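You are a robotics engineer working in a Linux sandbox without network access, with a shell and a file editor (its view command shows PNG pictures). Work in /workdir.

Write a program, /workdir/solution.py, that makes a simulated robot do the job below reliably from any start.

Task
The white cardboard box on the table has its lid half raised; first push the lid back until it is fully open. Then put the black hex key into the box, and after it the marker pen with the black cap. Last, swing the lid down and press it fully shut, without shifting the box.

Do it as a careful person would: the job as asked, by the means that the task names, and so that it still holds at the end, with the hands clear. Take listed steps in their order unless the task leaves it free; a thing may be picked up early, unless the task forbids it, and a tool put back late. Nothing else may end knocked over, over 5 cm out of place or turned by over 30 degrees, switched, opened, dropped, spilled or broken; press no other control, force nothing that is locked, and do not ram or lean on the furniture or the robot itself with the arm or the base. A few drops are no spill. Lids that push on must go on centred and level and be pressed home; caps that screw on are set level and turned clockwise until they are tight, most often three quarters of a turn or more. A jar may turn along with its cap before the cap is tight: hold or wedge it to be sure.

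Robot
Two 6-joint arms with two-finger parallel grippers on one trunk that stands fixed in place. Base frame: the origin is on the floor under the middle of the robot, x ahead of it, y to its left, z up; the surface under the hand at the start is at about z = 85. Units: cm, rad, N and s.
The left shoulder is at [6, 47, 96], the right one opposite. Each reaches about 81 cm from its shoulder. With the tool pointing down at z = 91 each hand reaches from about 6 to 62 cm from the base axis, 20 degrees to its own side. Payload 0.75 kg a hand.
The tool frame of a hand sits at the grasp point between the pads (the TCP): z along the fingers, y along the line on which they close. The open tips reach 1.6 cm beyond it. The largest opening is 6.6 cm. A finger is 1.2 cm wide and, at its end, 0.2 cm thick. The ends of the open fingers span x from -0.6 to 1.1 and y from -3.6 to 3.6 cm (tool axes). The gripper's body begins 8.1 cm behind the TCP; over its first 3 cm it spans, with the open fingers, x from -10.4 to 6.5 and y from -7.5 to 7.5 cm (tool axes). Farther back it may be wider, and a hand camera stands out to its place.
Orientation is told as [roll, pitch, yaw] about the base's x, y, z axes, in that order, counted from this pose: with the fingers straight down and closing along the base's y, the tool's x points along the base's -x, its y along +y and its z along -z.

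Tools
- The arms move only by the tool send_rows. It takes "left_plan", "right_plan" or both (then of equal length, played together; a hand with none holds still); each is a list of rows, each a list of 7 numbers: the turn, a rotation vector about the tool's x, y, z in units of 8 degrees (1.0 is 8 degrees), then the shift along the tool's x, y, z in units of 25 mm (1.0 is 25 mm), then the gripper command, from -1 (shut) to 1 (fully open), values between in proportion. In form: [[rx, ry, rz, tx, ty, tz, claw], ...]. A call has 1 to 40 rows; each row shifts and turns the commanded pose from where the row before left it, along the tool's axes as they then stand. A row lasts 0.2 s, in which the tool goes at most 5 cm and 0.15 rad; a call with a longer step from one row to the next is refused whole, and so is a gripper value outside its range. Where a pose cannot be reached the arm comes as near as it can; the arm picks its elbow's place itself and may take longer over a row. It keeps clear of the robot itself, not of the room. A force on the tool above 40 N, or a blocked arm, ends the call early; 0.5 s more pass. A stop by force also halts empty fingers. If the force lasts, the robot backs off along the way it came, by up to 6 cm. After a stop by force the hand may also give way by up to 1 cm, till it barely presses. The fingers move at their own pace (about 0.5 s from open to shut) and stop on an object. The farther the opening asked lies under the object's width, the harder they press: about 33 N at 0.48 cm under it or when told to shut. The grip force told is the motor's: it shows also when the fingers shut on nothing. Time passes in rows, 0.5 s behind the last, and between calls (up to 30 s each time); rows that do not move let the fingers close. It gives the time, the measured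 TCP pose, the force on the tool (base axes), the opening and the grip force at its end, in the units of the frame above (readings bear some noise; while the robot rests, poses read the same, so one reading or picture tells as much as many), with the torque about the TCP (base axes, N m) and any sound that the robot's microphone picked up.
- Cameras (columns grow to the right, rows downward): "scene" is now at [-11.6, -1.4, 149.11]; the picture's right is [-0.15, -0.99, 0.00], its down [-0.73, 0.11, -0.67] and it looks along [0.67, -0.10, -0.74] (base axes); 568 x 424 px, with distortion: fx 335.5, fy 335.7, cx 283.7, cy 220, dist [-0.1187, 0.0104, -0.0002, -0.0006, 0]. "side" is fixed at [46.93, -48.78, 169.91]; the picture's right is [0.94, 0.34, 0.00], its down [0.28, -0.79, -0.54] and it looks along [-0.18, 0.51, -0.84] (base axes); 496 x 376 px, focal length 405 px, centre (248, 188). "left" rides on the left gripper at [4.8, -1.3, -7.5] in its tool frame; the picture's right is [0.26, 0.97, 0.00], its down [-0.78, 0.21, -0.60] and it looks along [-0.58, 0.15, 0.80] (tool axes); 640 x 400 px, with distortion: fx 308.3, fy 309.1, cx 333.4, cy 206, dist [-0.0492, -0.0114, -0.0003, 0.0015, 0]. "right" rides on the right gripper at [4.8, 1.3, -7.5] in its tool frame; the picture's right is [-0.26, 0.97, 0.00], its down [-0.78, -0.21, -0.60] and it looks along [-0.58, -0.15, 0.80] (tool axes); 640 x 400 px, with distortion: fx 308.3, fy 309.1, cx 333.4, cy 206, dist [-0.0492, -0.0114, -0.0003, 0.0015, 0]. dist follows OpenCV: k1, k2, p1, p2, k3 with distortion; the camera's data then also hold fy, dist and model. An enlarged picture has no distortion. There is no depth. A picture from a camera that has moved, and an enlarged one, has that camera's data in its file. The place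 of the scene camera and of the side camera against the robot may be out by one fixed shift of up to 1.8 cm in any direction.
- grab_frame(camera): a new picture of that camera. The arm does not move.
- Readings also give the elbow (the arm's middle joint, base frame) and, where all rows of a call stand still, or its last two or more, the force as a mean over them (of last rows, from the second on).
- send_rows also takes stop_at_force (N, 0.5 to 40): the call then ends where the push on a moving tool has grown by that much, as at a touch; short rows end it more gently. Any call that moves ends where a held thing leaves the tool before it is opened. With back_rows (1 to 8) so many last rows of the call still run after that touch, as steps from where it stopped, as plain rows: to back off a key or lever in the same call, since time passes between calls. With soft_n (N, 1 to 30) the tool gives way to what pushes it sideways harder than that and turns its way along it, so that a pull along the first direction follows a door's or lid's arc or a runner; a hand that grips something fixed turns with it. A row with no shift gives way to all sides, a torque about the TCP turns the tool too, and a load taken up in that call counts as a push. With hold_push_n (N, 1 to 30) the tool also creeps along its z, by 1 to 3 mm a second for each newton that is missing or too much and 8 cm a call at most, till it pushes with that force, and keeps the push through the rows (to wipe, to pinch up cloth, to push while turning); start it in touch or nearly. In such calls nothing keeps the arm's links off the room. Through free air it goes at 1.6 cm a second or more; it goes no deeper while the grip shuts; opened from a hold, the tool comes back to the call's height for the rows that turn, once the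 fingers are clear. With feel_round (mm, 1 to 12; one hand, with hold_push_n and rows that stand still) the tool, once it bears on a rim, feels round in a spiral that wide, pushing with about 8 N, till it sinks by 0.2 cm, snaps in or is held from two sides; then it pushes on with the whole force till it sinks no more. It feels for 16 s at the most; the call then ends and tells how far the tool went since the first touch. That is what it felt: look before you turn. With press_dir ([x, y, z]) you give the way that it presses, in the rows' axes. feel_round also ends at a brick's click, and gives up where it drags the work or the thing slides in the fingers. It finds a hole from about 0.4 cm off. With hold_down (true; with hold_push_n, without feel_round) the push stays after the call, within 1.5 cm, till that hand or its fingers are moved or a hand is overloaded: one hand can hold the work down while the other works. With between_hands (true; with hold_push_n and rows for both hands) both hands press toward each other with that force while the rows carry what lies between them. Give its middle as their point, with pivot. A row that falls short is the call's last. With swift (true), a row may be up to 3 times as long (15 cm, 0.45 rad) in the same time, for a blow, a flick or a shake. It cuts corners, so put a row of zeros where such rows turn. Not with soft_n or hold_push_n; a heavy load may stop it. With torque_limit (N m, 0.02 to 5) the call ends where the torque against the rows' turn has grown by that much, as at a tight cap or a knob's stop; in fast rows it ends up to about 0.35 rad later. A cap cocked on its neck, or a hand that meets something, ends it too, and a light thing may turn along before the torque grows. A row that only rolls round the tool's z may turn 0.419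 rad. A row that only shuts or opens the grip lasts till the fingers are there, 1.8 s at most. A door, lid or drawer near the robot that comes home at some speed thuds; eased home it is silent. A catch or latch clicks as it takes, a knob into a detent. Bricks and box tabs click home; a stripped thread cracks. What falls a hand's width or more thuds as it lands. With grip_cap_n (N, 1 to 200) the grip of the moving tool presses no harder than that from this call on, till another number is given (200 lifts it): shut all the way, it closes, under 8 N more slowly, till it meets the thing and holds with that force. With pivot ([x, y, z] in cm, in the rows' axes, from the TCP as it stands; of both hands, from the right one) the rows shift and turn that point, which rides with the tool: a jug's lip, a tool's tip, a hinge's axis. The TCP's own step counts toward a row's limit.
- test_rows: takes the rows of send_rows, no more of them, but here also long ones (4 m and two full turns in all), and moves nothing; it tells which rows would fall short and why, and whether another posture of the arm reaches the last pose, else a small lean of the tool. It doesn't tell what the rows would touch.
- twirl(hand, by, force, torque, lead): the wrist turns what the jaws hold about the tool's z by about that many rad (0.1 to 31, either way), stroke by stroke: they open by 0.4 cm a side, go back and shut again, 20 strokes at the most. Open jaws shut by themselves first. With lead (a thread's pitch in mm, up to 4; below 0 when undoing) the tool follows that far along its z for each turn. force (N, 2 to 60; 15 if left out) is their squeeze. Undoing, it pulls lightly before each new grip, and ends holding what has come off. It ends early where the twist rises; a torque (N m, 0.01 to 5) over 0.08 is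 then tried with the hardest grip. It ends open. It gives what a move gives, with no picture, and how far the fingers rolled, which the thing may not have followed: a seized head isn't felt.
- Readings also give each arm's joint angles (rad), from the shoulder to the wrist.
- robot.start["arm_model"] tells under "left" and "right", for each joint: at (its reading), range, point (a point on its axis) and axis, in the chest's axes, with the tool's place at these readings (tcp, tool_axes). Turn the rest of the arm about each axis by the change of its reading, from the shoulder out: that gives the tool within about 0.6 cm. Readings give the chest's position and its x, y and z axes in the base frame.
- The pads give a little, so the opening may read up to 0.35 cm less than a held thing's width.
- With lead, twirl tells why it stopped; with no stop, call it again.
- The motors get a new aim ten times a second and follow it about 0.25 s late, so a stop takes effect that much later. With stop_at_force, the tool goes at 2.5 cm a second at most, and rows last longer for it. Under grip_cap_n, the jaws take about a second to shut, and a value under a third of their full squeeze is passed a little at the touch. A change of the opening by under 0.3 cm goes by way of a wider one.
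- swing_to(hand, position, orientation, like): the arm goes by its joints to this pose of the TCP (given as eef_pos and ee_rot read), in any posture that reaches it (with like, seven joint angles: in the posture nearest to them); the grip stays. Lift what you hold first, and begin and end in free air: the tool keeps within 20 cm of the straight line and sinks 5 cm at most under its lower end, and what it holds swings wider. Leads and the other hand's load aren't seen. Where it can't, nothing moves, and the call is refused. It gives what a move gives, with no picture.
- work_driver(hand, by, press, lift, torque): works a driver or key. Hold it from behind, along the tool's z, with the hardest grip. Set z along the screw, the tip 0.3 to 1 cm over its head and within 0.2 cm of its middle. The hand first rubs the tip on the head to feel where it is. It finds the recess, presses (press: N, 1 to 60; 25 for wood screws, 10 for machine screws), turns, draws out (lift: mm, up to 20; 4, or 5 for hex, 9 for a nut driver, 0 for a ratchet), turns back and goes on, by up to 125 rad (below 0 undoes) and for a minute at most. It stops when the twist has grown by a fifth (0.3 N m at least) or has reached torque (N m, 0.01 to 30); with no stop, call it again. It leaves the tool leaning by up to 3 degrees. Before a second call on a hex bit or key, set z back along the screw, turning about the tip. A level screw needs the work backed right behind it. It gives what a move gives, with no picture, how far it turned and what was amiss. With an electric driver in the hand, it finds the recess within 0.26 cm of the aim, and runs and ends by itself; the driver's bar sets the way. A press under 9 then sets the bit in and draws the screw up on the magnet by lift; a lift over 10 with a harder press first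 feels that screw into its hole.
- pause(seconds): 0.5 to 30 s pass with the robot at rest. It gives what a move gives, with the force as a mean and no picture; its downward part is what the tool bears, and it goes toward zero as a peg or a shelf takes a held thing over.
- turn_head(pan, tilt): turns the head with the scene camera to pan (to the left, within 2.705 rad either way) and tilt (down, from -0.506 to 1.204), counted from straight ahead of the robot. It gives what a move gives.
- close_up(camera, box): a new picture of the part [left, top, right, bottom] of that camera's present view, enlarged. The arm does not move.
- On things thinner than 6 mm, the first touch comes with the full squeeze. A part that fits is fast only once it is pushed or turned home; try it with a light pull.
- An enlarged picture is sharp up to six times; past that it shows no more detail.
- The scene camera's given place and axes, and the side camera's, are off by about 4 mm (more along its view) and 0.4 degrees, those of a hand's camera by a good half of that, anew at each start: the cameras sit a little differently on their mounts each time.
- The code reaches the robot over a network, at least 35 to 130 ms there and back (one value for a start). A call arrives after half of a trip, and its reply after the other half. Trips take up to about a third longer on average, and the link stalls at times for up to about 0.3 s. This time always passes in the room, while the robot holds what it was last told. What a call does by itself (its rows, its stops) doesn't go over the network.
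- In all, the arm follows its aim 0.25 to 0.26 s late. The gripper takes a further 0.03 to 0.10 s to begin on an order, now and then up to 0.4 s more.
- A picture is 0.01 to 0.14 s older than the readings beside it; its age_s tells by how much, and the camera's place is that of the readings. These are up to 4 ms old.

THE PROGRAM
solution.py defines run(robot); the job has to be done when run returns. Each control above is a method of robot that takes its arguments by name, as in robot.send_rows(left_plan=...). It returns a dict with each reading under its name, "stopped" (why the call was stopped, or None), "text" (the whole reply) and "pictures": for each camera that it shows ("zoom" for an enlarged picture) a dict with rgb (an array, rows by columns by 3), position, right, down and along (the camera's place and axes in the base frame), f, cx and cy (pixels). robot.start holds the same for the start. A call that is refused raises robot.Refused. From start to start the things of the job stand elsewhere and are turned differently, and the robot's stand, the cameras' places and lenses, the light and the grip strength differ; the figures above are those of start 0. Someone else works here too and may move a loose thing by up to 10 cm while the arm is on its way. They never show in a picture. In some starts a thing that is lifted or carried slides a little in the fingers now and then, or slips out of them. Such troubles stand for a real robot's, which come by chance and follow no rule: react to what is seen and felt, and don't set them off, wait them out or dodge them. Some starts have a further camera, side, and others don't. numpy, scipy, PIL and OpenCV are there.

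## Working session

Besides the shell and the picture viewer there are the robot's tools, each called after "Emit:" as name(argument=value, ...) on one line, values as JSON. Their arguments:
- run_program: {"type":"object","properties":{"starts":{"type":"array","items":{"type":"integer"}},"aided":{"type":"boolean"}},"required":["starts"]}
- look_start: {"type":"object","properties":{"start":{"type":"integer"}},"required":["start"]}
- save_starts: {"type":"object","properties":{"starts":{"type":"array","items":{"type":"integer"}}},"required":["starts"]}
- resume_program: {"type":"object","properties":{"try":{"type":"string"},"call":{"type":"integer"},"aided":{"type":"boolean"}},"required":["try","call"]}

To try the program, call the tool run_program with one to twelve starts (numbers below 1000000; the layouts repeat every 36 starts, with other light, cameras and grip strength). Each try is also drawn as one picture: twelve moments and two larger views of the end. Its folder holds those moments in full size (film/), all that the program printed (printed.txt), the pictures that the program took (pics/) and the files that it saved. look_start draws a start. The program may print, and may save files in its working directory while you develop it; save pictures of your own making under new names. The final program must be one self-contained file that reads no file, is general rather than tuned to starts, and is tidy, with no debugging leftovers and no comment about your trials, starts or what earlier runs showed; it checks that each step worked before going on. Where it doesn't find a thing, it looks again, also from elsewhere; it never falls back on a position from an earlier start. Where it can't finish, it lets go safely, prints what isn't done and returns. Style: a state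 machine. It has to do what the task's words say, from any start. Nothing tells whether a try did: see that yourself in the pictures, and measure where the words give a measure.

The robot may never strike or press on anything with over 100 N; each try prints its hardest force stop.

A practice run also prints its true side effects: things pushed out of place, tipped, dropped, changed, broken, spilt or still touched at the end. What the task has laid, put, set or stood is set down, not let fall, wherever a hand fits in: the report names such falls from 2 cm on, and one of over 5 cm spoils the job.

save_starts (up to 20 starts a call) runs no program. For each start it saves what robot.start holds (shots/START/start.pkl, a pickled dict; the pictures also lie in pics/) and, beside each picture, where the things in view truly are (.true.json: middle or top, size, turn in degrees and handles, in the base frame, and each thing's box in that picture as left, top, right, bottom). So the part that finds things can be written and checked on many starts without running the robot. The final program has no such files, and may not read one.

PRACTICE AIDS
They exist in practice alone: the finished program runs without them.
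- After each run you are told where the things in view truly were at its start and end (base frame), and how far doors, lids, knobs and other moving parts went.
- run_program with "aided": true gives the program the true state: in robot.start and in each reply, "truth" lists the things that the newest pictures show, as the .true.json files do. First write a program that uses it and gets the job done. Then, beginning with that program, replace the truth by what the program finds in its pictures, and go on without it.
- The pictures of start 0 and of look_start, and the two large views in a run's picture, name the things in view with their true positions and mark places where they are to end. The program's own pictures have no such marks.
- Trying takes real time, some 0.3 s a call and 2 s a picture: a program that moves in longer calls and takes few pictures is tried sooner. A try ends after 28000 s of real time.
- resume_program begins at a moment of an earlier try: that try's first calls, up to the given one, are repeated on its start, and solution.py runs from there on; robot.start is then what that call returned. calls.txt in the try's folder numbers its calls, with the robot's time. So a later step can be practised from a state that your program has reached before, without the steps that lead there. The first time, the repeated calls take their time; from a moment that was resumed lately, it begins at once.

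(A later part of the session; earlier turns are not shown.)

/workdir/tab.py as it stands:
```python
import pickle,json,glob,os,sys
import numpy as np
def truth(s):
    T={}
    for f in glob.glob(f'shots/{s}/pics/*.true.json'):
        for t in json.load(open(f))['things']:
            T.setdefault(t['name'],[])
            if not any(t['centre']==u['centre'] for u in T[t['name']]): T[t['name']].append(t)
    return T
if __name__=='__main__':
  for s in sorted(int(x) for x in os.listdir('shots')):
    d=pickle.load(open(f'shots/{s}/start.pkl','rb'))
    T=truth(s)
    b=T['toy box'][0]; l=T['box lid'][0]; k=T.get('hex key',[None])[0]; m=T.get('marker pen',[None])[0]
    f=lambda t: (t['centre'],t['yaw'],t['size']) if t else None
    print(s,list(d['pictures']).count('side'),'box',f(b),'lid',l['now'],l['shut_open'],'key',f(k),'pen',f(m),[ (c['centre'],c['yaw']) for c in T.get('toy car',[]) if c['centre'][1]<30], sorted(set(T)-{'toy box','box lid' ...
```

```bash
cd /workdir && cat src/e_things.py src/f_bench.py src/c_box.py
```

```text
# ---------------------------------------------------------------- the key and the pen

def strokes_of(lines, count):
    """Evenly spaced points on lines given as (x, y) to (x, y), in the plane z = 0."""
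    ends = np.array(lines, float)
    return np.pad(np.linspace(ends[:, :2], ends[:, 2:], count, axis=1), ((0, 0), (0, 0), (0, 1)))


class Kind:
    """The shape and looks of a long thing, as lines in its own frame: x along it, z up as it lies."""

    def __init__(self, name, radius, core, black, blank, handles, most_roll, sides):
        self.name, self.radius, self.most_roll, self.sides = name, radius, most_roll, sides
        self.handles = strokes_of(handles, 2)
        self.core = strokes_of(core, 6).reshape(-1, 3)
        self.black, self.blank = strokes_of(black, 6), strokes_of(blank, 6)


KEY = Kind("hex key", 0.25,
           core=[(-4.5, 0, -0.5, 0), (0.5, 0, 4.5, 0), (4.5, 0.6, 4.5, 3.1)],
           black=[(-4.5, 0, -2, 0), (-1.5, 0, 1, 0), (1.5, 0, 4, 0), (4.5, 0.8, 4.5, 3.1)],
           blank=[(-4.5, -0.7, 0, -0.7), (0.5, -0.7, 4.5, -0.7), (-4.5, 0.7, -1, 0.7), (-0.5, 0.7, 3.2, 0.7),
                  (-5.2, 0, -6.2, 0), (5.2, 0, 5.2, 3.2), (3.8, 1.1, 3.8, 3.2), (4.5, 3.9, 4.5, 4.9)],
           handles=[(-3.0, 0, 2.3, 0), (4.5, 1.9, 4.5, 2.3)], most_roll=0.22, sides=(1, -1))
PEN = Kind("marker pen", 0.9,
           core=[(-5.85, 0, -0.5, 0), (0.5, 0, 5.85, 0)],
           black=[(2.3, 0.6, 6.4, 0.6), (2.3, -0.6, 6.4, -0.6), (2.3, 0, 6.4, 0), (-6.35, -0.45, -6.35, 0.45)],
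           blank=[(-5.5, 0.3, 1.5, 0.3), (-5.5, -0.3, 1.5, -0.3), (1.4, -0.5, 1.4, 0.5), (2.3, 1.7, 6.5, 1.7),
                  (2.3, -1.7, 6.5, -1.7), (8.9, -1, 8.9, 1), (-8.9, -1, -8.9, 1), (-7.5, 1.7, -5, 1.7),
                  (-7.5, -1.7, -5, -1.7)],
           handles=[(-3.0, 0, 0.9, 0)], most_roll=0.45, sides=(1,))


class Thing:
    """A key or pen where it lies; side tells which way up, likeness how well a picture bore it out."""

    def __init__(self, kind, x, y, yaw, side, likeness=1.0):
        self.kind, self.yaw, self.side, self.likeness = kind, yaw, side, likeness
        self.frame = Frame((x, y, TABLE + kind.radius), about(UP, yaw))
        self.core = kind.core * (1, side, 1)
        self.points = self.frame.to_world(self.core)

    def cover(self, view, margin):
        return view.cover(self.points, np.full(len(self.points), self.kind.radius + margin))

    def surroundings(self):
        """Points on the thing and just round it, all of which a look at it should take in."""
        return self.frame.to_world(self.kind.blank[:, [0, -1]].reshape(-1, 3) * (1.1, 1.3 * self.side, 1))


class Shades:
    """A picture laid flat over a patch of the table, to seek a kind of thing: how black and blank each place is."""

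    PER_CM = 8

    def __init__(self, kind, view, hidden, bench, middle, half):
        self.kind, self.low, box = kind, middle[:2] - half, bench.box
        steps = np.arange(0, 2 * half, 1 / self.PER_CM)
        places = stack(self.low[0] + steps[:, None], self.low[1] + steps, TABLE + kind.radius)
        pixels, x = view.project(places), places[:, :1, 0]
        self.on_table = (x > bench.edge - 0.5) & (x < bench.FARTHEST)
        if kind is KEY and PEN in bench.things:
            hidden = hidden | bench.things[PEN].cover(view, 0.3)
        behind = box.hides(box.to_local(places[2::4, 2::4]), box.to_local(view.position))
        behind = cv2.resize(behind.astype(np.uint8), pixels.shape[:2], interpolation=cv2.INTER_NEAREST)
        self.known = view.lookup(view.valid & ~hidden, pixels, False) & ~grow(behind, 2)
        rgb = cv2.GaussianBlur(sample(view.rgb, pixels).astype(np.float32), (0, 0), 0.8)
        rgb /= 1 + np.percentile(rgb[self.known][::7] if self.known.any() else rgb[0], 75, axis=0).astype(np.float32)
        most, least = rgb.max(axis=2), rgb.min(axis=2)
        ground = cv2.morphologyEx(cv2.blur(most, (5, 5)), cv2.MORPH_CLOSE, np.ones((3 * self.PER_CM + 1,) * 2))
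        # Along the table's metal rim the ground comes in long stripes, and the dark ones tell nothing.
        stripes = cv2.morphologyEx(cv2.erode(most, np.ones((3, 1))), cv2.MORPH_CLOSE, np.ones((1, 13 * self.PER_CM + 1)))
        ground = np.where(x < bench.front + 1, np.minimum(ground, stripes), ground)
        self.known &= (x >= bench.front + 1) | (ground > 0.45)
        ground = np.clip(ground, 0.4, 1.0)
        self.black = np.clip((0.9 - most / ground) / 0.55, 0, 1)
        self.blank = np.clip((least / ground - 0.35) / 0.5, 0, 1)

    def _read(self, image, points):
        """For each stroke of points: its mean where it can be seen, and how much of it can."""
        cells = np.rint((points - self.low) * self.PER_CM).astype(int).clip(0, len(image) - 1)
        seen = self.known[cells[..., 0], cells[..., 1]]
        total = (image[cells[..., 0], cells[..., 1]] * seen).sum(axis=-1)
        return np.where(seen.sum(axis=-1) > 1, total / np.maximum(seen.sum(axis=-1), 1), 0.8), seen.mean(axis=-1)

    def match(self, side, guesses, whole=True):
        """How well guesses of (x, y, yaw, scale) fit, from 0 to 1; if whole, most of the thing has to be in sight."""
        x, y, yaw, scale = guesses.T[..., None, None]
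        c, s = scale * np.cos(yaw), scale * np.sin(yaw)
        (black, seen), (blank, seen_around) = (
            self._read(image, stack(x + c * p[..., 0] - s * side * p[..., 1], y + s * p[..., 0] + c * side * p[..., 1]))
            for image, p in ((self.black, self.kind.black), (self.blank, self.kind.blank)))
        black = (black.mean(axis=1) + black.min(axis=1)) / 2
        blank = (blank.mean(axis=1) + np.sort(blank, axis=1)[:, 1]) / 2
        unseen = np.maximum(0.8 - seen.mean(axis=1), 0) + np.maximum(0.5 - seen.min(axis=1), 0)
        unseen += np.maximum(0.6 - seen_around.mean(axis=1), 0)
        return (black + blank) / 4 + np.minimum(black, blank) / 2 - 1.5 * unseen * whole

    def guesses(self, side):
        """Poses that put the thing's first black stroke on a black place with bare surroundings."""
        bare = cv2.blur(np.where(self.known, self.blank, 0.7).astype(np.float32), (5 * self.PER_CM,) * 2)
        likely = self.known & self.on_table & (self.black > 0.4) & (bare > 0.45)
        places = self.low + 2 * np.argwhere(likely[::2, ::2]) / self.PER_CM
        places = places[::1 + len(places) // 2500]
        yaws = np.radians(np.arange(0, 360, 4))
        middles = places[:, None] - apply(about(UP, yaws), self.kind.black[0].mean(axis=0) * (1, side, 1))[:, :2]
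        return stack(middles[..., 0], middles[..., 1], yaws, 1.0).reshape(-1, 4)

    def refined(self, side, guess, room, whole=True):
        """The thing that fits best within some room round a guess."""
        (x, y, yaw, _), cost = optimise(lambda pool: -self.match(side, pool, whole), np.c_[guess - room, guess + room],
                                        1200, guess)
        return Thing(self.kind, x, y, yaw, side, -cost)


def find_again(thing, view, hidden, bench):
    """The thing as a picture from close by shows it, if what can be seen of it agrees with it lying about there."""
    shades = Shades(thing.kind, view, hidden, bench, thing.frame.position, 12)
    guess = np.array([*thing.frame.position[:2], thing.yaw, 1])
    found = shades.refined(thing.side, guess, np.array([1.5, 1.5, 0.1, 0.1]), whole=False)
    return found if found.likeness > 0.75 else None


def find_thing(kind, view, hidden, bench, middle, half, least):
    """The thing, if the picture shows it lying within this far of a place on the table or in the box."""
    shades, found = Shades(kind, view, hidden, bench, middle, half), []
    for side in kind.sides:
        guesses = shades.guesses(side)
        if len(guesses):
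            fits = [shades.match(side, part) for part in np.array_split(guesses, 1 + len(guesses) // 9000)]
            found.append(shades.refined(side, guesses[np.concatenate(fits).argmax()], np.array([0.7, 0.7, 0.1, 0.1])))
    best = max(found, key=lambda thing: thing.likeness, default=None)
    if best is None or best.likeness < least:
        return None
    # The markings lie on the side that faces the camera, so they seem shifted along the thing.
    sight = best.frame.to_local(view.position[None])[0]
    x, y, _ = best.frame.position + best.frame.axes[:, 0] * 0.8 * kind.radius * sight[0] / length(sight[1:])
    return Thing(kind, x, y, best.yaw, best.side, best.likeness)
# ---------------------------------------------------------------- the rest of the table

def bare_table(view, box, loose):
    """The pixels that show table, empty but for the loose things: the smooth, even stretch that the box stands on."""
    light, warm, redness = view.tones(1.3)
    slope = np.hypot(*(cv2.Sobel(light, cv2.CV_32F, *order, scale=0.125) for order in ((1, 0), (0, 1))))
    card = box.silhouette(view)
    smooth = (slope < 0.025) & view.valid & ~card
    around = smooth & grow(card, 40) & ~grow(card, 8)
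    around &= light >= np.percentile(light[around], 40)
    usual = [np.median(tone[around]) for tone in (light, warm, redness)]
    plain = smooth & (light > usual[0] - 0.6) & (np.abs(warm - usual[1]) < 0.13) & (np.abs(redness - usual[2]) < 0.09)
    plain = (shrink(grow(plain, 1), 1) & (slope < 0.04) | loose) & ~card
    labels, _ = ndimage.label(shrink(plain, 6))
    touching = np.bincount(labels[around | loose], minlength=labels.max() + 1)
    touching[0] = 0
    return grow((touching > 0.05 * touching.max())[labels], 9) & plain


class Bench:
    """The table as one look shows it: the box, the things, the bare places and the room that clutter may fill."""

    CORNER, CELLS = np.array([0.0, -85.0, TABLE]), (100, 170, 30)
    TALLEST, RIM, FARTHEST = 13, 3.3, 74

    def __init__(self, box, view, things):
        self.view, self.box, self.things = view, box, things
        cells = self.CORNER + np.moveaxis(np.indices(self.CELLS), 0, -1)
        self.places = cells[:, :, 0]
        pixels = view.project(cells[:, :, :self.TALLEST + 1])
        card, loose = box.silhouette(view), np.zeros_like(view.valid)
        for thing in things.values():
            loose |= thing.cover(view, 1.5)
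        bare = bare_table(view, box, loose)
        self.bare = view.lookup(bare, pixels[:, :, 0], False)
        self.behind_box = view.lookup(card, pixels[:, :, 0], False)
        # Clutter stands on the table, so it can only fill columns that look cluttered all the way down.
        clutter = grow(shrink(~bare & ~grow(card, 7), 2), 2)
        self.filled = np.zeros(self.CELLS, bool)
        self.filled[:, :, :self.TALLEST + 1] = np.logical_and.accumulate(view.lookup(clutter, pixels, True), axis=2)
        self.front = int(np.median(self.bare.argmax(axis=0)[self.bare.any(axis=0)]))
        self.edge = self.front - self.RIM
        self.filled[:self.front + 2] = False
        self._fields = {}

    def _cells(self, points):
        return tuple(np.moveaxis(np.rint(points - self.CORNER).astype(int).clip(0, np.array(self.CELLS) - 1), -1, 0))

    def _field(self, without):
        """Distances from clutter in space, and from the edge of the bare table, with one thing left out."""
        if without not in self._fields:
            filled = self.filled.copy()
            for kind, thing in self.things.items():
                if kind is not without and not self.in_box(thing):
                    filled[self._cells(thing.points)] = True
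                    filled[self._cells(thing.points + kind.radius * UP)] = True
            self._fields[without] = (ndimage.distance_transform_edt(~filled) - 0.5,
                                     ndimage.distance_transform_edt(self.bare & ~filled.any(axis=2)) - 0.5)
        return self._fields[without]

    def in_box(self, thing):
        return self.box.outside(self.box.to_local(thing.points)).max() < 0.5

    def clutter_gaps(self, points, without=None):
        above = np.maximum(points[..., 2] - TABLE - self.CELLS[2], 0)
        return self._field(without)[0][self._cells(points)] + above

    def bare_around(self, points, without):
        """How far the table is bare round these points."""
        return self._field(without)[1][self._cells(points)[:2]]

    def note(self, kind, thing):
        """Records where a thing lies now, or with None that it does not lie on the table."""
        self.things = {other: known for other, known in {**self.things, kind: thing}.items() if known is not None}
        self._fields = {}

    def gaps(self, centres, radii, lid, without=None):
        """The gaps from these balls to the lid, and to the walls and the clutter."""
        local = self.box.to_local(centres).astype(np.float32)
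        rest = np.minimum(self.box.wall_gaps(local), self.clutter_gaps(centres, without))
        return self.box.lid_gaps(local, np.float32(lid)) - radii, rest - radii

    def room(self, centres, radii, lid=None, without=None):
        """The least gap from these balls to anything that stands on the table."""
        return np.minimum(*self.gaps(centres, radii, self.box.lid if lid is None else lid, without)).min(axis=-1)


def height_of(frames, balls):
    """How far the lowest of these balls is above the table."""
    return (frames.axes[..., 2, :] @ balls[:, :3].T - balls[:, 3]).min(axis=-1) + frames.position[..., 2] - TABLE
# ---------------------------------------------------------------- the box

class Box:
    """The box in its own frame: origin under its middle, x along it, y toward the hinge."""

    HALF_LENGTH, HALF_WIDTH, HEIGHT, FLOOR, CARD = 9.65, 5.52, 8.64, 0.33, 0.1
    LID, LID_HALF, FLAP, FLAP_INSET, FLAP_SETBACK = 10.96, 9.76, 1.5, 0.47, 0.12
    HINGE = np.array([0.0, 5.54, 8.7])
    HALF_RAISED, UPRIGHT, TOPPLED, OPEN = np.radians([75, 85, 135, 150])

    def __init__(self, x, y, yaw, lid):
        self.origin = np.array([x, y, TABLE])
        self.yaw, self.lid = yaw, lid
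        self.axes = about(UP, yaw)

    def with_lid(self, lid):
        return Box(*self.origin[:2], self.yaw, lid)

    def to_world(self, points):
        return np.asarray(points) @ self.axes.T + self.origin

    def to_local(self, points):
        return (np.asarray(points) - self.origin) @ self.axes

    def apart(self, other):
        """The most that a corner lies off the other box's."""
        return length(self.origin - other.origin) + 11 * abs(wrap(self.yaw - other.yaw))

    @staticmethod
    def lid_axes(lid):
        """Directions from the hinge to the free edge, and out of the lid's inner face."""
        c, s = np.cos(lid), np.sin(lid)
        return stack(0.0, -c, s), stack(0.0, -s, -c)

    def panels(self):
        """Corner and two sides of each panel: four walls, floor, lid and flap."""
        a, b, h = self.HALF_LENGTH, self.HALF_WIDTH, self.HEIGHT
        out, inner = self.lid_axes(self.lid)
        along, across, up = 2 * a * AHEAD, 2 * b * LEFT, h * UP
        corner = np.array([-a, -b, 0])
        flap = self.HINGE + (self.LID - self.FLAP_SETBACK) * out + (self.FLAP_INSET - a, 0, 0)
        return np.array([
            (corner, along, up), (corner + across, along, up), (corner, across, up), (corner + along, across, up),
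            (corner, along, across), (self.HINGE - self.LID_HALF * AHEAD, 2 * self.LID_HALF * AHEAD, self.LID * out),
            (flap, along * (1 - self.FLAP_INSET / a), self.FLAP * inner)])

    def twin_lid(self, eye):
        """The other angle at which the lid's free edge would show at the same place."""
        _, y, z = self.to_local(eye) - self.HINGE - self.LID * self.lid_axes(self.lid)[0]
        return wrap(2 * np.arctan2(z, -y) - self.lid) + np.pi

    def edges(self, eye):
        """Start and run of each edge; of the walls, those of the faces that are turned to the eye."""
        half, lines = np.array([self.HALF_LENGTH, self.HALF_WIDTH, 0]), []
        signs = np.array([(-1, -1, 0), (1, -1, 0), (1, 1, 0), (-1, 1, 0)])
        for sign, following in zip(signs, np.roll(signs, -1, axis=0)):
            normal, along = (sign + following) / 2, (following - sign) / 2
            inner, inner_corner = eye @ normal < half @ np.abs(normal), (eye * sign < half)[:2].all()
            start, run = sign * half - inner * self.CARD * normal, 2 * half * along
            lines += [(start + inner * self.FLOOR * UP, run), (start + self.HEIGHT * UP, run),
                      (sign * (half - inner_corner * self.CARD), self.HEIGHT * UP)]
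        for corner, first, second in self.panels()[5:]:
            lines += [(corner + second, first), (corner, second), (corner + first, second)]
        return np.array(lines)

    def outline(self, spacing, view=None):
        """Points on the edges in the box frame, and the edges' directions there; with a view, those that it shows."""
        eye = 99 * UP if view is None else self.to_local(view.position)
        points, directions = [], []
        for start, run in self.edges(eye):
            count = max(1, int(round(length(run) / spacing)))
            points.append(start + np.outer((np.arange(count) + 0.5) / count, run))
            directions.append(np.tile(unit(run), (count, 1)))
        points, directions = np.vstack(points), np.vstack(directions)
        seen = slice(None) if view is None else ~self.hides(points, eye)
        return points[seen], directions[seen]

    def hides(self, points, eye):
        """Which points a panel hides from the eye (both in the box frame)."""
        rays = eye - points
        distance, hidden = length(rays), False
        for corner, first, second in self.panels():
            normal = unit(np.cross(first, second))
            gap, rate = (corner - points) @ normal, rays @ normal
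            share = gap / np.where(np.abs(rate) < 1e-9, 1e-9, rate)
            hit = points + share[..., None] * rays - corner
            u, v = hit @ first / (first @ first), hit @ second / (second @ second)
            within = (u > 0) & (u < 1) & (v > 0) & (v < 1)
            hidden = hidden | (within & (share * distance > 0.25) & (np.abs(gap) > 0.1) & (share < 1))
        return hidden

    def silhouette(self, view):
        mask = np.zeros((view.height, view.width), np.uint8)
        for corner, first, second in self.panels():
            quad = self.to_world([corner, corner + first, corner + first + second, corner + second])
            cv2.fillConvexPoly(mask, np.rint(np.clip(view.project(quad), -9e3, 9e3)).astype(np.int32), 1)
        return mask > 0

    def from_lid(self, points, lid):
        """Box-frame points as: along the hinge, out from it, and off the lid's inner face."""
        y, z = points[..., 1] - self.HINGE[1], points[..., 2] - self.HINGE[2]
        c, s = np.cos(lid), np.sin(lid)
        return points[..., 0], z * s - y * c, -y * s - z * c

    def lid_gaps(self, points, lid):
        """How far box-frame points are from the lid and its flap."""
        along, out, off = self.from_lid(points, lid)
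        sheet = (out - np.clip(out, 0, self.LID)) ** 2 + off ** 2
        flap = (out - self.LID + self.FLAP_SETBACK) ** 2 + (off - np.clip(off, 0, self.FLAP)) ** 2
        return np.sqrt(np.maximum(np.abs(along) - self.HALF_LENGTH, 0) ** 2 + np.minimum(sheet, flap))

    def under_open_lid(self, points):
        x, y, _ = self.to_local(points).T
        return (np.abs(x) < self.LID_HALF + 1) & (y > self.HALF_WIDTH) & (y < self.HALF_WIDTH + self.LID)

    def outside(self, points):
        """How far box-frame points lie outside the walls, seen from above; negative is inside."""
        x, y = np.abs(points[..., 0]) - self.HALF_LENGTH, np.abs(points[..., 1]) - self.HALF_WIDTH
        return np.sqrt(np.maximum(x, 0) ** 2 + np.maximum(y, 0) ** 2) + np.minimum(np.maximum(x, y), 0)

    def wall_gaps(self, points):
        return np.sqrt(self.outside(points) ** 2 + np.maximum(points[..., 2] - self.HEIGHT, 0) ** 2)
```

```bash
cd /workdir && cat devtail.py build.py lg.sh mv.sh; cat dev.py
```

```text
import time as _time, pickle as _pickle, traceback as _tb, builtins as _bi
np.set_printoptions(precision=2, suppress=True, linewidth=200)
_LOG = []
_S = {'n': 0, 'truth': {}, 'pics': 0, 't': 0, 'cpu': _time.process_time()}
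def LOG(*a):
    with open('log.txt', 'a') as f:
        f.write(f"[{_S['n']:3d} {_S['t']:5.0f}s] " + ' '.join(str(x) for x in a) + '\n')
def print(*a):
    LOG('PRINT', *a); _bi.print(*a)
class _Robot:
    def __init__(self, robot):
        self._r, self.start, self.Refused = robot, robot.start, robot.Refused
        self._note(robot.start)
    def _note(self, r):
        for t in r.get('truth') or []:
            if t['name'] in ('toy box', 'box lid', 'hex key', 'marker pen'): _S['truth'][t['name']] = t
        _S['t'] = r.get('time_s', _S['t'])
    def __getattr__(self, name):
        def call(**k):
            r = getattr(self._r, name)(**k); _S['n'] += 1; self._note(r)
            with open('moves.txt', 'a') as f:
                h = 'left' if 'left_plan' in k or k.get('camera') == 'left' else 'right'
                T = _S['truth']
                f.write(f"{_S['n']} {_S['t']:.1f} {name} {h} rows={len(k.get(h + '_plan', []))} { {a: b for a, b in k.items() if 'plan' not in a and a != 'press_dir'} } p={r.get(h + '_eef_pos')} r={r.get(h + '_ee_rot')} F={r.get(h + '_contact_force')} o={r.get(h + '_opening')} g={r.get(h + '_gripper_force')} stop={r.get('stopped')} lid={T.get('box lid', {}).get('now')} box={T.get('toy box', {}).get('centre')} key={T.get('hex key', {}).get('centre')} pen={T.get('marker pen', {}).get('centre')}\n")
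                extra = [l for l in r['text'].split('\n') if any(w in l.lower() for w in ('sound', 'click', 'thud', 'heard', 'short', 'slid', 'left the'))]
                if extra: f.write('      ' + ' | '.join(extra)[:400] + '\n'); LOG('TEXT', ' | '.join(extra)[:200])
            return r
        return call
def _tbox(box):
    T = _S['truth']
    s = f"box {box.origin[:2]} yaw {np.degrees(box.yaw):.1f} lid {np.degrees(box.lid):.1f}"
    if 'toy box' in T:
        s += f" | err {box.origin[:2] - T['toy box']['centre'][:2]} {np.degrees(wrap(box.yaw - np.radians(T['toy box']['yaw']))):.1f} true lid {T.get('box lid', {}).get('now')}"
    return s
def _tthing(th):
    if th is None: return 'None'
    s = f"{th.kind.name} {th.frame.position[:2]} yaw {np.degrees(th.yaw):.0f} side {th.side} sc {th.likeness:.2f}"
    t = _S['truth'].get(th.kind.name)
    if t:
        yaw = np.radians(t['yaw']); c = np.array(t['centre']) - about(UP, yaw) @ (0, 1.55 * (th.kind is KEY) * th.side, 0)
        s += f" | err {th.frame.position[:2] - c[:2]} {np.degrees(wrap(th.yaw - yaw)):.0f} z {t['centre'][2]}"
    return s
def _wrap(owner, name, after=None, before=None):
    old = owner[name] if isinstance(owner, dict) else getattr(owner, name)
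    def new(*a, **k):
        t0 = _time.process_time()
        if before: LOG(name, before(*a, **k))
        r = old(*a, **k)
        if after: LOG('  ' + name, after(r, *a, **k), f'({_time.process_time() - t0:.1f}s)')
        return r
    if isinstance(owner, dict): owner[name] = new
    else: setattr(owner, name, new)
def _dump(job, tag):
    b = job.bench
    if b is None: return
    arms = [{k: v for k, v in a.__dict__.items() if k in ('name', 'offsets', 'doubt', 'looks', 'claw', 'load', 'opening')} | {'reading': (a.reading.position, a.reading.axes)} for a in job.arms]
    v = b.view
    _pickle.dump({'view': {k: x for k, x in v.__dict__.items() if k != 'source'}, 'box': (*b.box.origin[:2], b.box.yaw, b.box.lid), 'arms': arms,
                  'things': {k.name: (*t.frame.position[:2], t.yaw, t.side) for k, t in b.things.items()}, 'truth': _S['truth']}, open(f"bench_{_S['n']:03d}.pkl", 'wb'))
for _n in ('start', 'survey', 'search', 'open_lid', 'raise_lid', 'fetch', 'set_down', 'close_lid', 'recover', 'finish'):
    _wrap(Job, _n, before=lambda job: '=' * 10 + f" cpu {_time.process_time() - _S['cpu']:.0f}")
_wrap(Job, 'next_action', before=lambda job: (_dump(job, ''), ' ; '.join(_tthing(t) for t in job.bench.things.values()))[1])
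_wrap(Lookout, 'measure_box', after=lambda r, s, rough, *a: f"{_tbox(r) if r else 'None rough ' + _tbox(rough)} q {s.fit.quality:.2f} cam {s.fit.change[4:]}")
_wrap(Lookout, 'find', after=lambda r, *a: _tthing(r))
_wrap(Job, 'look_for', after=lambda r, *a, **k: _tthing(r))
_wrap(Arm, 'learn', after=lambda r, a, c, cov: f"{a.name} saw {np.degrees(c[:3])} {c[3:]} sd {np.degrees(np.sqrt(np.diag(cov))[:3])} {np.sqrt(np.diag(cov))[3:]} total {np.degrees(a.error[:3])} {a.error[3:]}")
_wrap(Job, 'calibrate', after=lambda r, j, *a: f"q {j.fit.quality:.2f} seen {j.fit.seen:.2f}")
def _legs(legs): return ''.join(a.name[0] + ('' if l == Box.OPEN else "'") for a, l in legs)
_wrap(Job, 'plan', after=lambda r, j, lid, *a: f"{j.kind.name} lid {np.degrees(lid):.0f} " + ('None' if r is None else f"{_legs(r.legs)} cost {r.cost:.2f} grip {r.grip} spot {r.spot.frame.position[:2]}"))
_g = globals()
_wrap(_g, 'plan_stroke', after=lambda r, *a: 'None' if r is None else f"{r.arm.name} to {np.degrees(r.end):.0f} cost {r.cost:.2f} open {r.opening} n {r.numbers}")
_wrap(_g, 'plan_route', after=lambda r, b, a, g, e: f"{a.name} cost {r[2]:.2f} gaps {np.array(r[1])} to {g}")
_wrap(_g, 'plan_look', after=lambda r, b, a, *x: f"{a.name} cost {r[1]:.2f}")
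_wrap(_g, 'plan_carry', after=lambda r, *x, **k: f"{_legs(r.legs)} cost {r.cost:.2f} grip {r.grip}")
_wrap(_g, 'find_again', after=lambda r, t, *x: _tthing(r))
_wrap(Job, 'line_up', after=lambda r, j, a, t, c: f'{(r - c.pick)[0, :4]}')
_wrap(Arm, 'retrace', before=lambda a, k: f'{a.name} {len(a.trail)} -> {k}')
_wrap(Arm, 'height', after=lambda r, a: f'{a.name} {r:.2f}')
_wrap(Arm, 'settle', after=lambda r, a, *x: f"off {r:.2f}")
_wrap(Arm, 'press_down', before=lambda a, *x: f"{a.pose}", after=lambda r, a, *x: f"{a.pose} tipz {(a.frame.to_world(TIP[None]))[0, 2] - TABLE:.2f} F {a.reply[a.name + '_contact_force']}")
_wrap(Arm, 'grip', after=lambda r, a, o: f"{o} -> {a.opening}")
def run(robot):
    try:
        Job(_Robot(robot)).run()
    except Exception:
        LOG(_tb.format_exc()); raise
import glob,sys
parts=[open(f).read().strip('\n') for f in sorted(glob.glob('/workdir/src/*.py'))]
txt='\n\n\n'.join(parts)+'\n'
if 'dev' in sys.argv: txt+='\n\n'+open('/workdir/devtail.py').read()
for a in sys.argv[1:]:
    if a.endswith('.py'): txt+='\n\n'+open(a).read()
open('/workdir/solution.py','w').write(txt); compile(txt,'solution.py','exec'); print(len(txt.splitlines()),'lines')
#!/bin/bash
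# short log of a run
f=$(ls -d runs/$1 | head -1); grep -v -E "plan_route|plan_look|settle|  grip |press_down|plan_carry" $f/log.txt | cut -c1-${2:-200}
#!/bin/bash
awk -v a=$2 -v b=$3 '($1+0>=a && $1+0<=b) || (/^   / && p) {p=1; print; next} {p=0}' runs/$1/moves.txt | sed -e 's/send_rows //; s/stop=None//; s/{} //; s/, /,/g' | cut -c1-${4:-210}
import json,cv2,numpy as np,glob,pickle,time,os,sys
for _f in sorted(glob.glob('/workdir/src/*.py')): exec(compile(open(_f).read(),_f,'exec'))
from mont import *
from tab import truth
np.set_printoptions(precision=2,suppress=True,linewidth=180)
def load(f):
    p=json.load(open(f.replace('.png','.json'))); p['rgb']=cv2.imread(f)[...,::-1]; return p
def start(s): return pickle.load(open(f'/workdir/shots/{s}/start.pkl','rb'))
def true_box(s):
    T=truth(s if os.path.exists(f'shots/{s}') else s%36); b=T['toy box'][0]
    return Box(*b['centre'][:2],np.radians(b['yaw']),np.radians(74.9))
def draw(v,b,k=1,crop=False):
    im=cv2.resize(v.rgb[...,::-1],None,fx=k,fy=k,interpolation=cv2.INTER_CUBIC)
    P,D=b.outline(0.7); h=b.hides(P,b.to_local(v.position)); px=v.project(b.to_world(P[~h]))*k+(k-1)/2
    for p in px: cv2.circle(im,tuple(np.rint(np.clip(p,-9e3,9e3)).astype(int)),1,(0,0,255),-1)
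    if crop:
        c=px.mean(0).astype(int); im=im[max(0,c[1]-crop):c[1]+crop,max(0,c[0]-crop):c[0]+crop]
    return im
class Fake:
    def __init__(self,s): self.start=start(s)
def load_bench(f,s=None):
    """bench and arms as a run saved them"""
    d=pickle.load(open(f,'rb')); s=int(f.split('start')[1].split('/')[0]) if s is None else s
    v=View.__new__(View); v.__dict__.update(d['view']); box=Box(*d['box'])
    things={k:Thing(k,*d['things'][k.name]) for k in (KEY,PEN) if k.name in d['things']}
    r=Fake(s%36); arms=[Arm(r,h) for h in ('left','right')]
    for a,e in zip(arms,d['arms']):
        o=e['offsets']; a.__dict__.update({k:x for k,x in e.items() if k not in ('reading','offsets','doubt')}); a.reading=Frame(*e['reading']); a.offsets=o if len(o)==7 else np.r_[0,0,0,0,0,e.get('shift',(0,0))]; a.reach.shoulder=a.mount+np.r_[a.offsets[5:],0]
    return Bench(box,v,things),arms
def top_view(b,k=5):
    h=b.filled.sum(2); im=np.zeros(h.shape+(3,),np.uint8); im[b.bare]=(200,200,200); im[b.behind_box]=(120,160,120)
    im[h>0]=np.stack([0*h,255-h*18,255+0*h],-1)[h>0]
    im=cv2.resize(im[::-1,::-1],None,fx=k,fy=k,interpolation=cv2.INTER_NEAREST)
    px=lambda p:(int((b.CELLS[1]-.5-(p[1]-b.CORNER[1]))*k),int((b.CELLS[0]-.5-(p[0]-b.CORNER[0]))*k))
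    for p in b.box.to_world(b.box.outline(0.7)[0]): cv2.circle(im,px(p),1,(255,0,0),-1)
    for t in b.things.values():
        for p in t.points: cv2.circle(im,px(p),2,(0,0,0),-1)
    return im
```

```bash
cd /workdir && cat t19.py; ls runs; grep -n -E "plan_carry|fetch|set_down|recover|PRINT" runs/016_start7/log.txt | cut -c1-170 | tail -30; python t19.py 016_start7 128 150 pen
```

```text
import re,glob,sys,numpy as np
from scipy.spatial.transform import Rotation as R
D=np.diag([-1.,1,-1])
run,a,b,kind=sys.argv[1],int(sys.argv[2]),int(sys.argv[3]),sys.argv[4]
for l in open(f'runs/{run}/moves.txt'):
    m=re.match(r'(\d+) ([\d.]+) send_rows (\w+) rows=.* p=(\[.*?\]) r=(\[.*?\]) F=(\[.*?\]) o=([\d.]+) g=([\d.-]+) .*key=(\[.*?\]|None) pen=(\[.*?\]|None)',l)
    if m and a<=int(m[1])<=b:
        p,r=np.array(eval(m[4])),eval(m[5]); c=np.array(eval(m[9] if kind=='key' else m[10]))
        print(m[1],p.round(0),m[7],((c-p)@(R.from_euler('xyz',r).as_matrix()@D)).round(1),end=' | ')
print()
003_start0
004_start19
004_start35
004_start8
005_start0
005_start36
006_start14
007_start14
008_start2
009_start0
010_start16
011_start16
012_start0
012_start2
013_start11
013_start12
013_start20
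013_start25
013_start29
013_start3
013_start34
013_start4
013_start5
013_start6
013_start7
013_start8
014_start12
014_start16
014_start25
014_start7
015_start11
015_start12
015_start6
015_start7
016_start11
016_start12
016_start6
016_start7
017_start12
018_start7
019_start12
020_start7
021_start7
022_start12
023_start7
024_start12
025_start7
026_start7
588:[827  1284s] fetch ========== cpu 361
589:[827  1284s] PRINT FETCH: no way found to carry the hex key
590:[827  1284s] recover ========== cpu 361
598:[833  1284s] fetch ========== cpu 369
599:[833  1284s] PRINT FETCH: no way found to carry the hex key
600:[833  1284s] recover ========== cpu 369
608:[838  1284s] fetch ========== cpu 378
609:[838  1284s] PRINT FETCH: no way found to carry the hex key
610:[838  1284s] recover ========== cpu 378
618:[842  1284s] fetch ========== cpu 385
619:[842  1284s] PRINT FETCH: no way found to carry the hex key
620:[842  1284s] recover ========== cpu 385
628:[848  1284s] fetch ========== cpu 393
629:[848  1284s] PRINT FETCH: no way found to carry the hex key
630:[848  1284s] recover ========== cpu 393
638:[854  1284s] fetch ========== cpu 402
639:[854  1284s] PRINT FETCH: no way found to carry the hex key
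640:[854  1284s] recover ========== cpu 402
648:[859  1284s] fetch ========== cpu 411
649:[859  1284s] PRINT FETCH: no way found to carry the hex key
650:[859  1284s] recover ========== cpu 411
658:[865  1284s] fetch ========== cpu 420
659:[865  1284s] PRINT FETCH: no way found to carry the hex key
660:[865  1284s] recover ========== cpu 420
668:[871  1284s] fetch ========== cpu 429
669:[871  1284s] PRINT FETCH: no way found to carry the hex key
670:[871  1284s] recover ========== cpu 429
678:[877  1284s] PRINT Giving up after too many tries at FETCH.
680:[877  1284s] recover ========== cpu 438
681:[877  1284s] PRINT Not done: putting the hex key into the box, putting the marker pen into the box, pressing the lid shut.
129 [ 37. -35.  90.] 3.8 [-3.   0.7  3.5] | 130 [ 37. -35.  90.] 3.8 [-2.7  0.6  3. ] | 131 [ 37. -35.  88.] 3.8 [-2.2  0.2  1.1] | 132 [ 37. -35.  87.] 3.8 [-2.1  0.   0.5] | 133 [ 37. -35.  87.] 3.8 [-1.8  0.   0.1] | 134 [ 37. -35.  87.] 2.55 [-1.8 -0.1  0.1] | 135 [ 37. -35.  87.] 2.55 [-1.8 -0.1  0.1] | 136 [ 37. -35.  87.] 1.56 [-1.8 -0.1  0.1] | 137 [ 37. -35.  87.] 1.56 [-1.9 -0.1  0.1] | 138 [ 37. -35.  89.] 1.56 [-1.8 -0.1  0.1] | 139 [ 38. -35.  91.] 1.56 [-1.8 -0.1  0.1] | 140 [ 38. -33.  96.] 1.56 [-1.8 -0.1  0. ] | 141 [ 39. -31.  99.] 1.56 [-0.8 -0.2  5.1] | 142 [ 39. -29. 101.] 1.56 [-0.8 -0.2  5.1] | 143 [ 39. -26. 101.] 1.56 [-0.8 -0.1  5.3] | 144 [ 39. -24. 101.] 1.56 [-0.7  0.1  5.3] | 145 [ 39. -21. 101.] 1.56 [-0.5  0.1  5.2] | 146 [ 39. -18. 101.] 1.56 [-0.3  0.1  5.2] | 147 [ 39. -16. 101.] 1.56 [-0.2  0.   5.3] | 148 [ 39. -13.  98.] 1.56 [-0.3 -0.   5.3] | 149 [38. -9. 96.] 1.56 [-1.6 -0.5  4.1] | 150 [ 38. -10.  89.] 1.52 [-1.9 -0.2  1.6] | 
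```

```bash
cd /workdir && cat t18.py; python t18.py 012 014 015 016
```

```text
import re,glob,sys,numpy as np
from scipy.spatial.transform import Rotation as R
D=np.diag([-1.,1,-1])
for f in sorted(sum([glob.glob(f'runs/{p}*/moves.txt') for p in sys.argv[1:]],[])):
    cur=None
    for l in open(f):
        m=re.match(r'(\d+) ([\d.]+) send_rows (\w+) rows=.* p=(\[.*?\]) r=(\[.*?\]) F=(\[.*?\]) o=([\d.]+) g=([\d.-]+) .*key=(\[.*?\]|None) pen=(\[.*?\]|None)',l)
        if not m or 'None' in (m[9],m[10]): continue
        n,t,h=int(m[1]),float(m[2]),m[3]; p,r,o,g=np.array(eval(m[4])),eval(m[5]),float(m[7]),float(m[8])
        kind='key' if 0.2<o<0.7 and g>8 else 'pen' if 1.2<o<2.2 and g>8 else None
        if kind:
            c=np.array(eval(m[9] if kind=='key' else m[10])); loc=(c-p)@(R.from_euler('xyz',r).as_matrix()@D)
            if cur is None: cur=dict(kind=kind,n=n,t=t,h=h,o=[],loc=[],g=g)
            cur['o'].append(o); cur['loc'].append(loc); cur['t1']=t
        elif cur:
            L=np.array(cur['loc']); st=np.linalg.norm(np.diff(L,axis=0),axis=1) if len(L)>1 else np.zeros(1)
            print(f.split('/')[1],cur['kind'],cur['h'][0],cur['n'],f"{cur['t1']-cur['t']:.0f}s g {cur['g']:.0f} o {cur['o'][0]} {min(cur['o'])} {cur['o'][-1]} first {L[0].round(1)} last {L[-1].round(1)} maxstep {st.max():.1f}",'LOST' if o<0.1 else '')
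            cur=None
012_start0 key r 98 18s g 33 o 0.46 0.46 0.46 first [-0.1 -1.4  1.2] last [ 0.  -1.6  1.2] maxstep 0.4 
012_start0 key l 162 23s g 33 o 0.46 0.46 0.46 first [1.4 1.7 1.4] last [1.2 1.6 1.4] maxstep 0.2 
012_start0 pen r 223 19s g 33 o 1.54 1.54 1.54 first [ 0.1 -0.4  0.6] last [-0.3 -0.1  0.4] maxstep 0.2 
012_start0 pen l 287 29s g 33 o 1.54 1.54 1.54 first [ 0.9 -0.4  0.9] last [2.2 0.2 0.9] maxstep 0.5 
012_start2 key r 92 22s g 33 o 0.48 0.48 0.48 first [-1.7 -1.2  2.6] last [-1.7 -1.3  2.7] maxstep 0.1 
012_start2 key l 155 22s g 33 o 0.44 0.39 0.41 first [ 1.8 -1.4  2.2] last [ 1.3 -1.3  2.8] maxstep 0.4 LOST
012_start2 pen r 226 30s g 33 o 1.54 1.52 1.52 first [ 1.9 -0.1  1.9] last [1.9 0.1 2.4] maxstep 0.2 
012_start2 pen r 291 20s g 33 o 1.56 1.55 1.55 first [ 0.7 -0.   1.2] last [ 0.6 -0.   1.2] maxstep 0.1 
012_start2 pen l 361 33s g 33 o 1.55 1.54 1.54 first [0.5 0.2 1. ] last [ 0.8 -0.   0.9] maxstep 0.2 
014_start16 key r 140 28s g 33 o 0.48 0.48 0.48 first [-2.1 -1.3  1.8] last [-1.5 -2.1  2.2] maxstep 0.4 
014_start16 pen r 209 23s g 33 o 1.56 1.55 1.55 first [0.5 0.1 1. ] last [ 0.7 -0.3  1.1] maxstep 0.3 
014_start25 key r 126 23s g 28 o 0.49 0.49 0.49 first [-1.  -1.8  1.9] last [-0.9 -1.6  1.7] maxstep 0.1 
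014_start25 key l 184 24s g 28 o 0.46 0.46 0.46 first [-1.2  1.2  1.5] last [-0.9  0.9  1.5] maxstep 0.3 
014_start25 pen r 246 35s g 28 o 1.56 1.56 1.56 first [1.6 0.5 1.2] last [1.3 0.3 1.2] maxstep 0.2 
014_start25 pen l 315 26s g 28 o 1.56 1.56 1.56 first [-0.9 -0.2  1. ] last [-0.2 -0.6  0.9] maxstep 0.3 
015_start11 pen r 43 19s g 33 o 1.54 1.54 1.54 first [0.3 0.2 0.7] last [ 0.5 -0.1  0.8] maxstep 0.2 
015_start11 key r 146 19s g 33 o 0.45 0.38 0.38 first [-2.2  1.6  1.5] last [-2.1  1.4  1.9] maxstep 0.6 
015_start11 key l 255 33s g 33 o 0.38 0.38 0.38 first [-1.   0.7  1.8] last [-1.   1.2  2.3] maxstep 0.2 LOST
015_start12 pen r 46 21s g 30 o 1.56 1.56 1.56 first [-1.1 -0.   1.4] last [-1.3  0.1  1.1] maxstep 0.3 
015_start12 key r 160 23s g 30 o 0.44 0.39 0.39 first [ 1.2 -1.5  2.1] last [ 1.3 -1.6  2.3] maxstep 0.4 
015_start12 key r 211 16s g 30 o 0.47 0.47 0.47 first [-0.7 -1.4  1.3] last [-0.7 -1.5  1.4] maxstep 0.1 
015_start12 key r 271 22s g 30 o 0.44 0.44 0.44 first [-1.7  1.3  0.8] last [-1.9  1.5  0.8] maxstep 0.2 
015_start12 pen l 345 32s g 30 o 1.56 1.56 1.56 first [-1.  -0.2  2.2] last [-1.1 -0.1  2.2] maxstep 0.1 
015_start7 key r 298 36s g 23 o 0.46 0.46 0.46 first [ 1.8 -1.3  2.5] last [ 1.1 -1.5  2.4] maxstep 0.2 
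015_start7 key l 570 29s g 23 o 0.46 0.42 0.42 first [-1.1  2.9  3. ] last [-1.6  2.6  2.9] maxstep 0.4 
015_start7 pen r 634 18s g 23 o 1.56 1.56 1.56 first [-1.  -0.3  1. ] last [-1.2 -0.2  1.1] maxstep 0.1 
015_start7 pen l 702 30s g 23 o 1.6 1.56 1.56 first [1.6 1.  1.3] last [ 0.6 -0.2  0.5] maxstep 0.8 
016_start11 key r 44 24s g 33 o 0.42 0.42 0.42 first [ 1.3 -1.4  0.6] last [ 1.2 -1.2  0.6] maxstep 0.1 
016_start11 pen r 102 30s g 32 o 1.54 1.54 1.54 first [0.5 0.3 0.9] last [0.7 0.  0.8] maxstep 0.2 
016_start11 pen l 181 23s g 33 o 1.54 1.54 1.54 first [-0.3  0.   0.7] last [-0.2  0.1  0.8] maxstep 0.1 
016_start11 key l 294 29s g 32 o 0.42 0.42 0.42 first [-1.9  1.3  3. ] last [-1.7  1.2  3. ] maxstep 0.2 
016_start11 pen l 369 28s g 33 o 1.54 1.54 1.54 first [1.7 0.1 0.4] last [ 1.7 -0.1  0.5] maxstep 0.1 
016_start12 key r 103 3s g 30 o 0.47 0.39 0.39 first [0.2 1.4 2. ] last [0.2 1.3 2.3] maxstep 0.4 LOST
016_start12 key r 147 14s g 30 o 0.47 0.42 0.42 first [1.4 1.4 1.7] last [1.2 1.3 2.2] maxstep 0.5 LOST
016_start12 key r 204 19s g 30 o 0.47 0.47 0.47 first [-0.4  1.5  1.4] last [-0.4  1.5  1.4] maxstep 0.1 
016_start12 key l 274 29s g 30 o 0.44 0.44 0.44 first [-1.6  1.5  3.3] last [-1.8  1.5  2.9] maxstep 0.2 
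016_start12 pen r 341 27s g 30 o 1.56 1.56 1.56 first [ 0.5 -0.1  0.9] last [0.3 0.  1. ] maxstep 0.2 
016_start12 pen l 412 28s g 30 o 1.53 1.53 1.56 first [-2.2 -0.1  3.1] last [-2.3 -0.1  3.1] maxstep 0.1 
016_start7 key r 76 29s g 22 o 0.49 0.42 0.46 first [0.2 1.6 1.4] last [0.5 1.3 0.9] maxstep 0.4 
016_start7 pen r 136 63s g 23 o 1.56 1.48 1.48 first [-1.8 -0.1  0.1] last [-2.3 -0.2  0.9] maxstep 5.1 
016_start7 key l 280 6s g 23 o 0.46 0.46 0.46 first [0.4 3.  2.2] last [0.3 3.  2. ] maxstep 0.1 LOST
```

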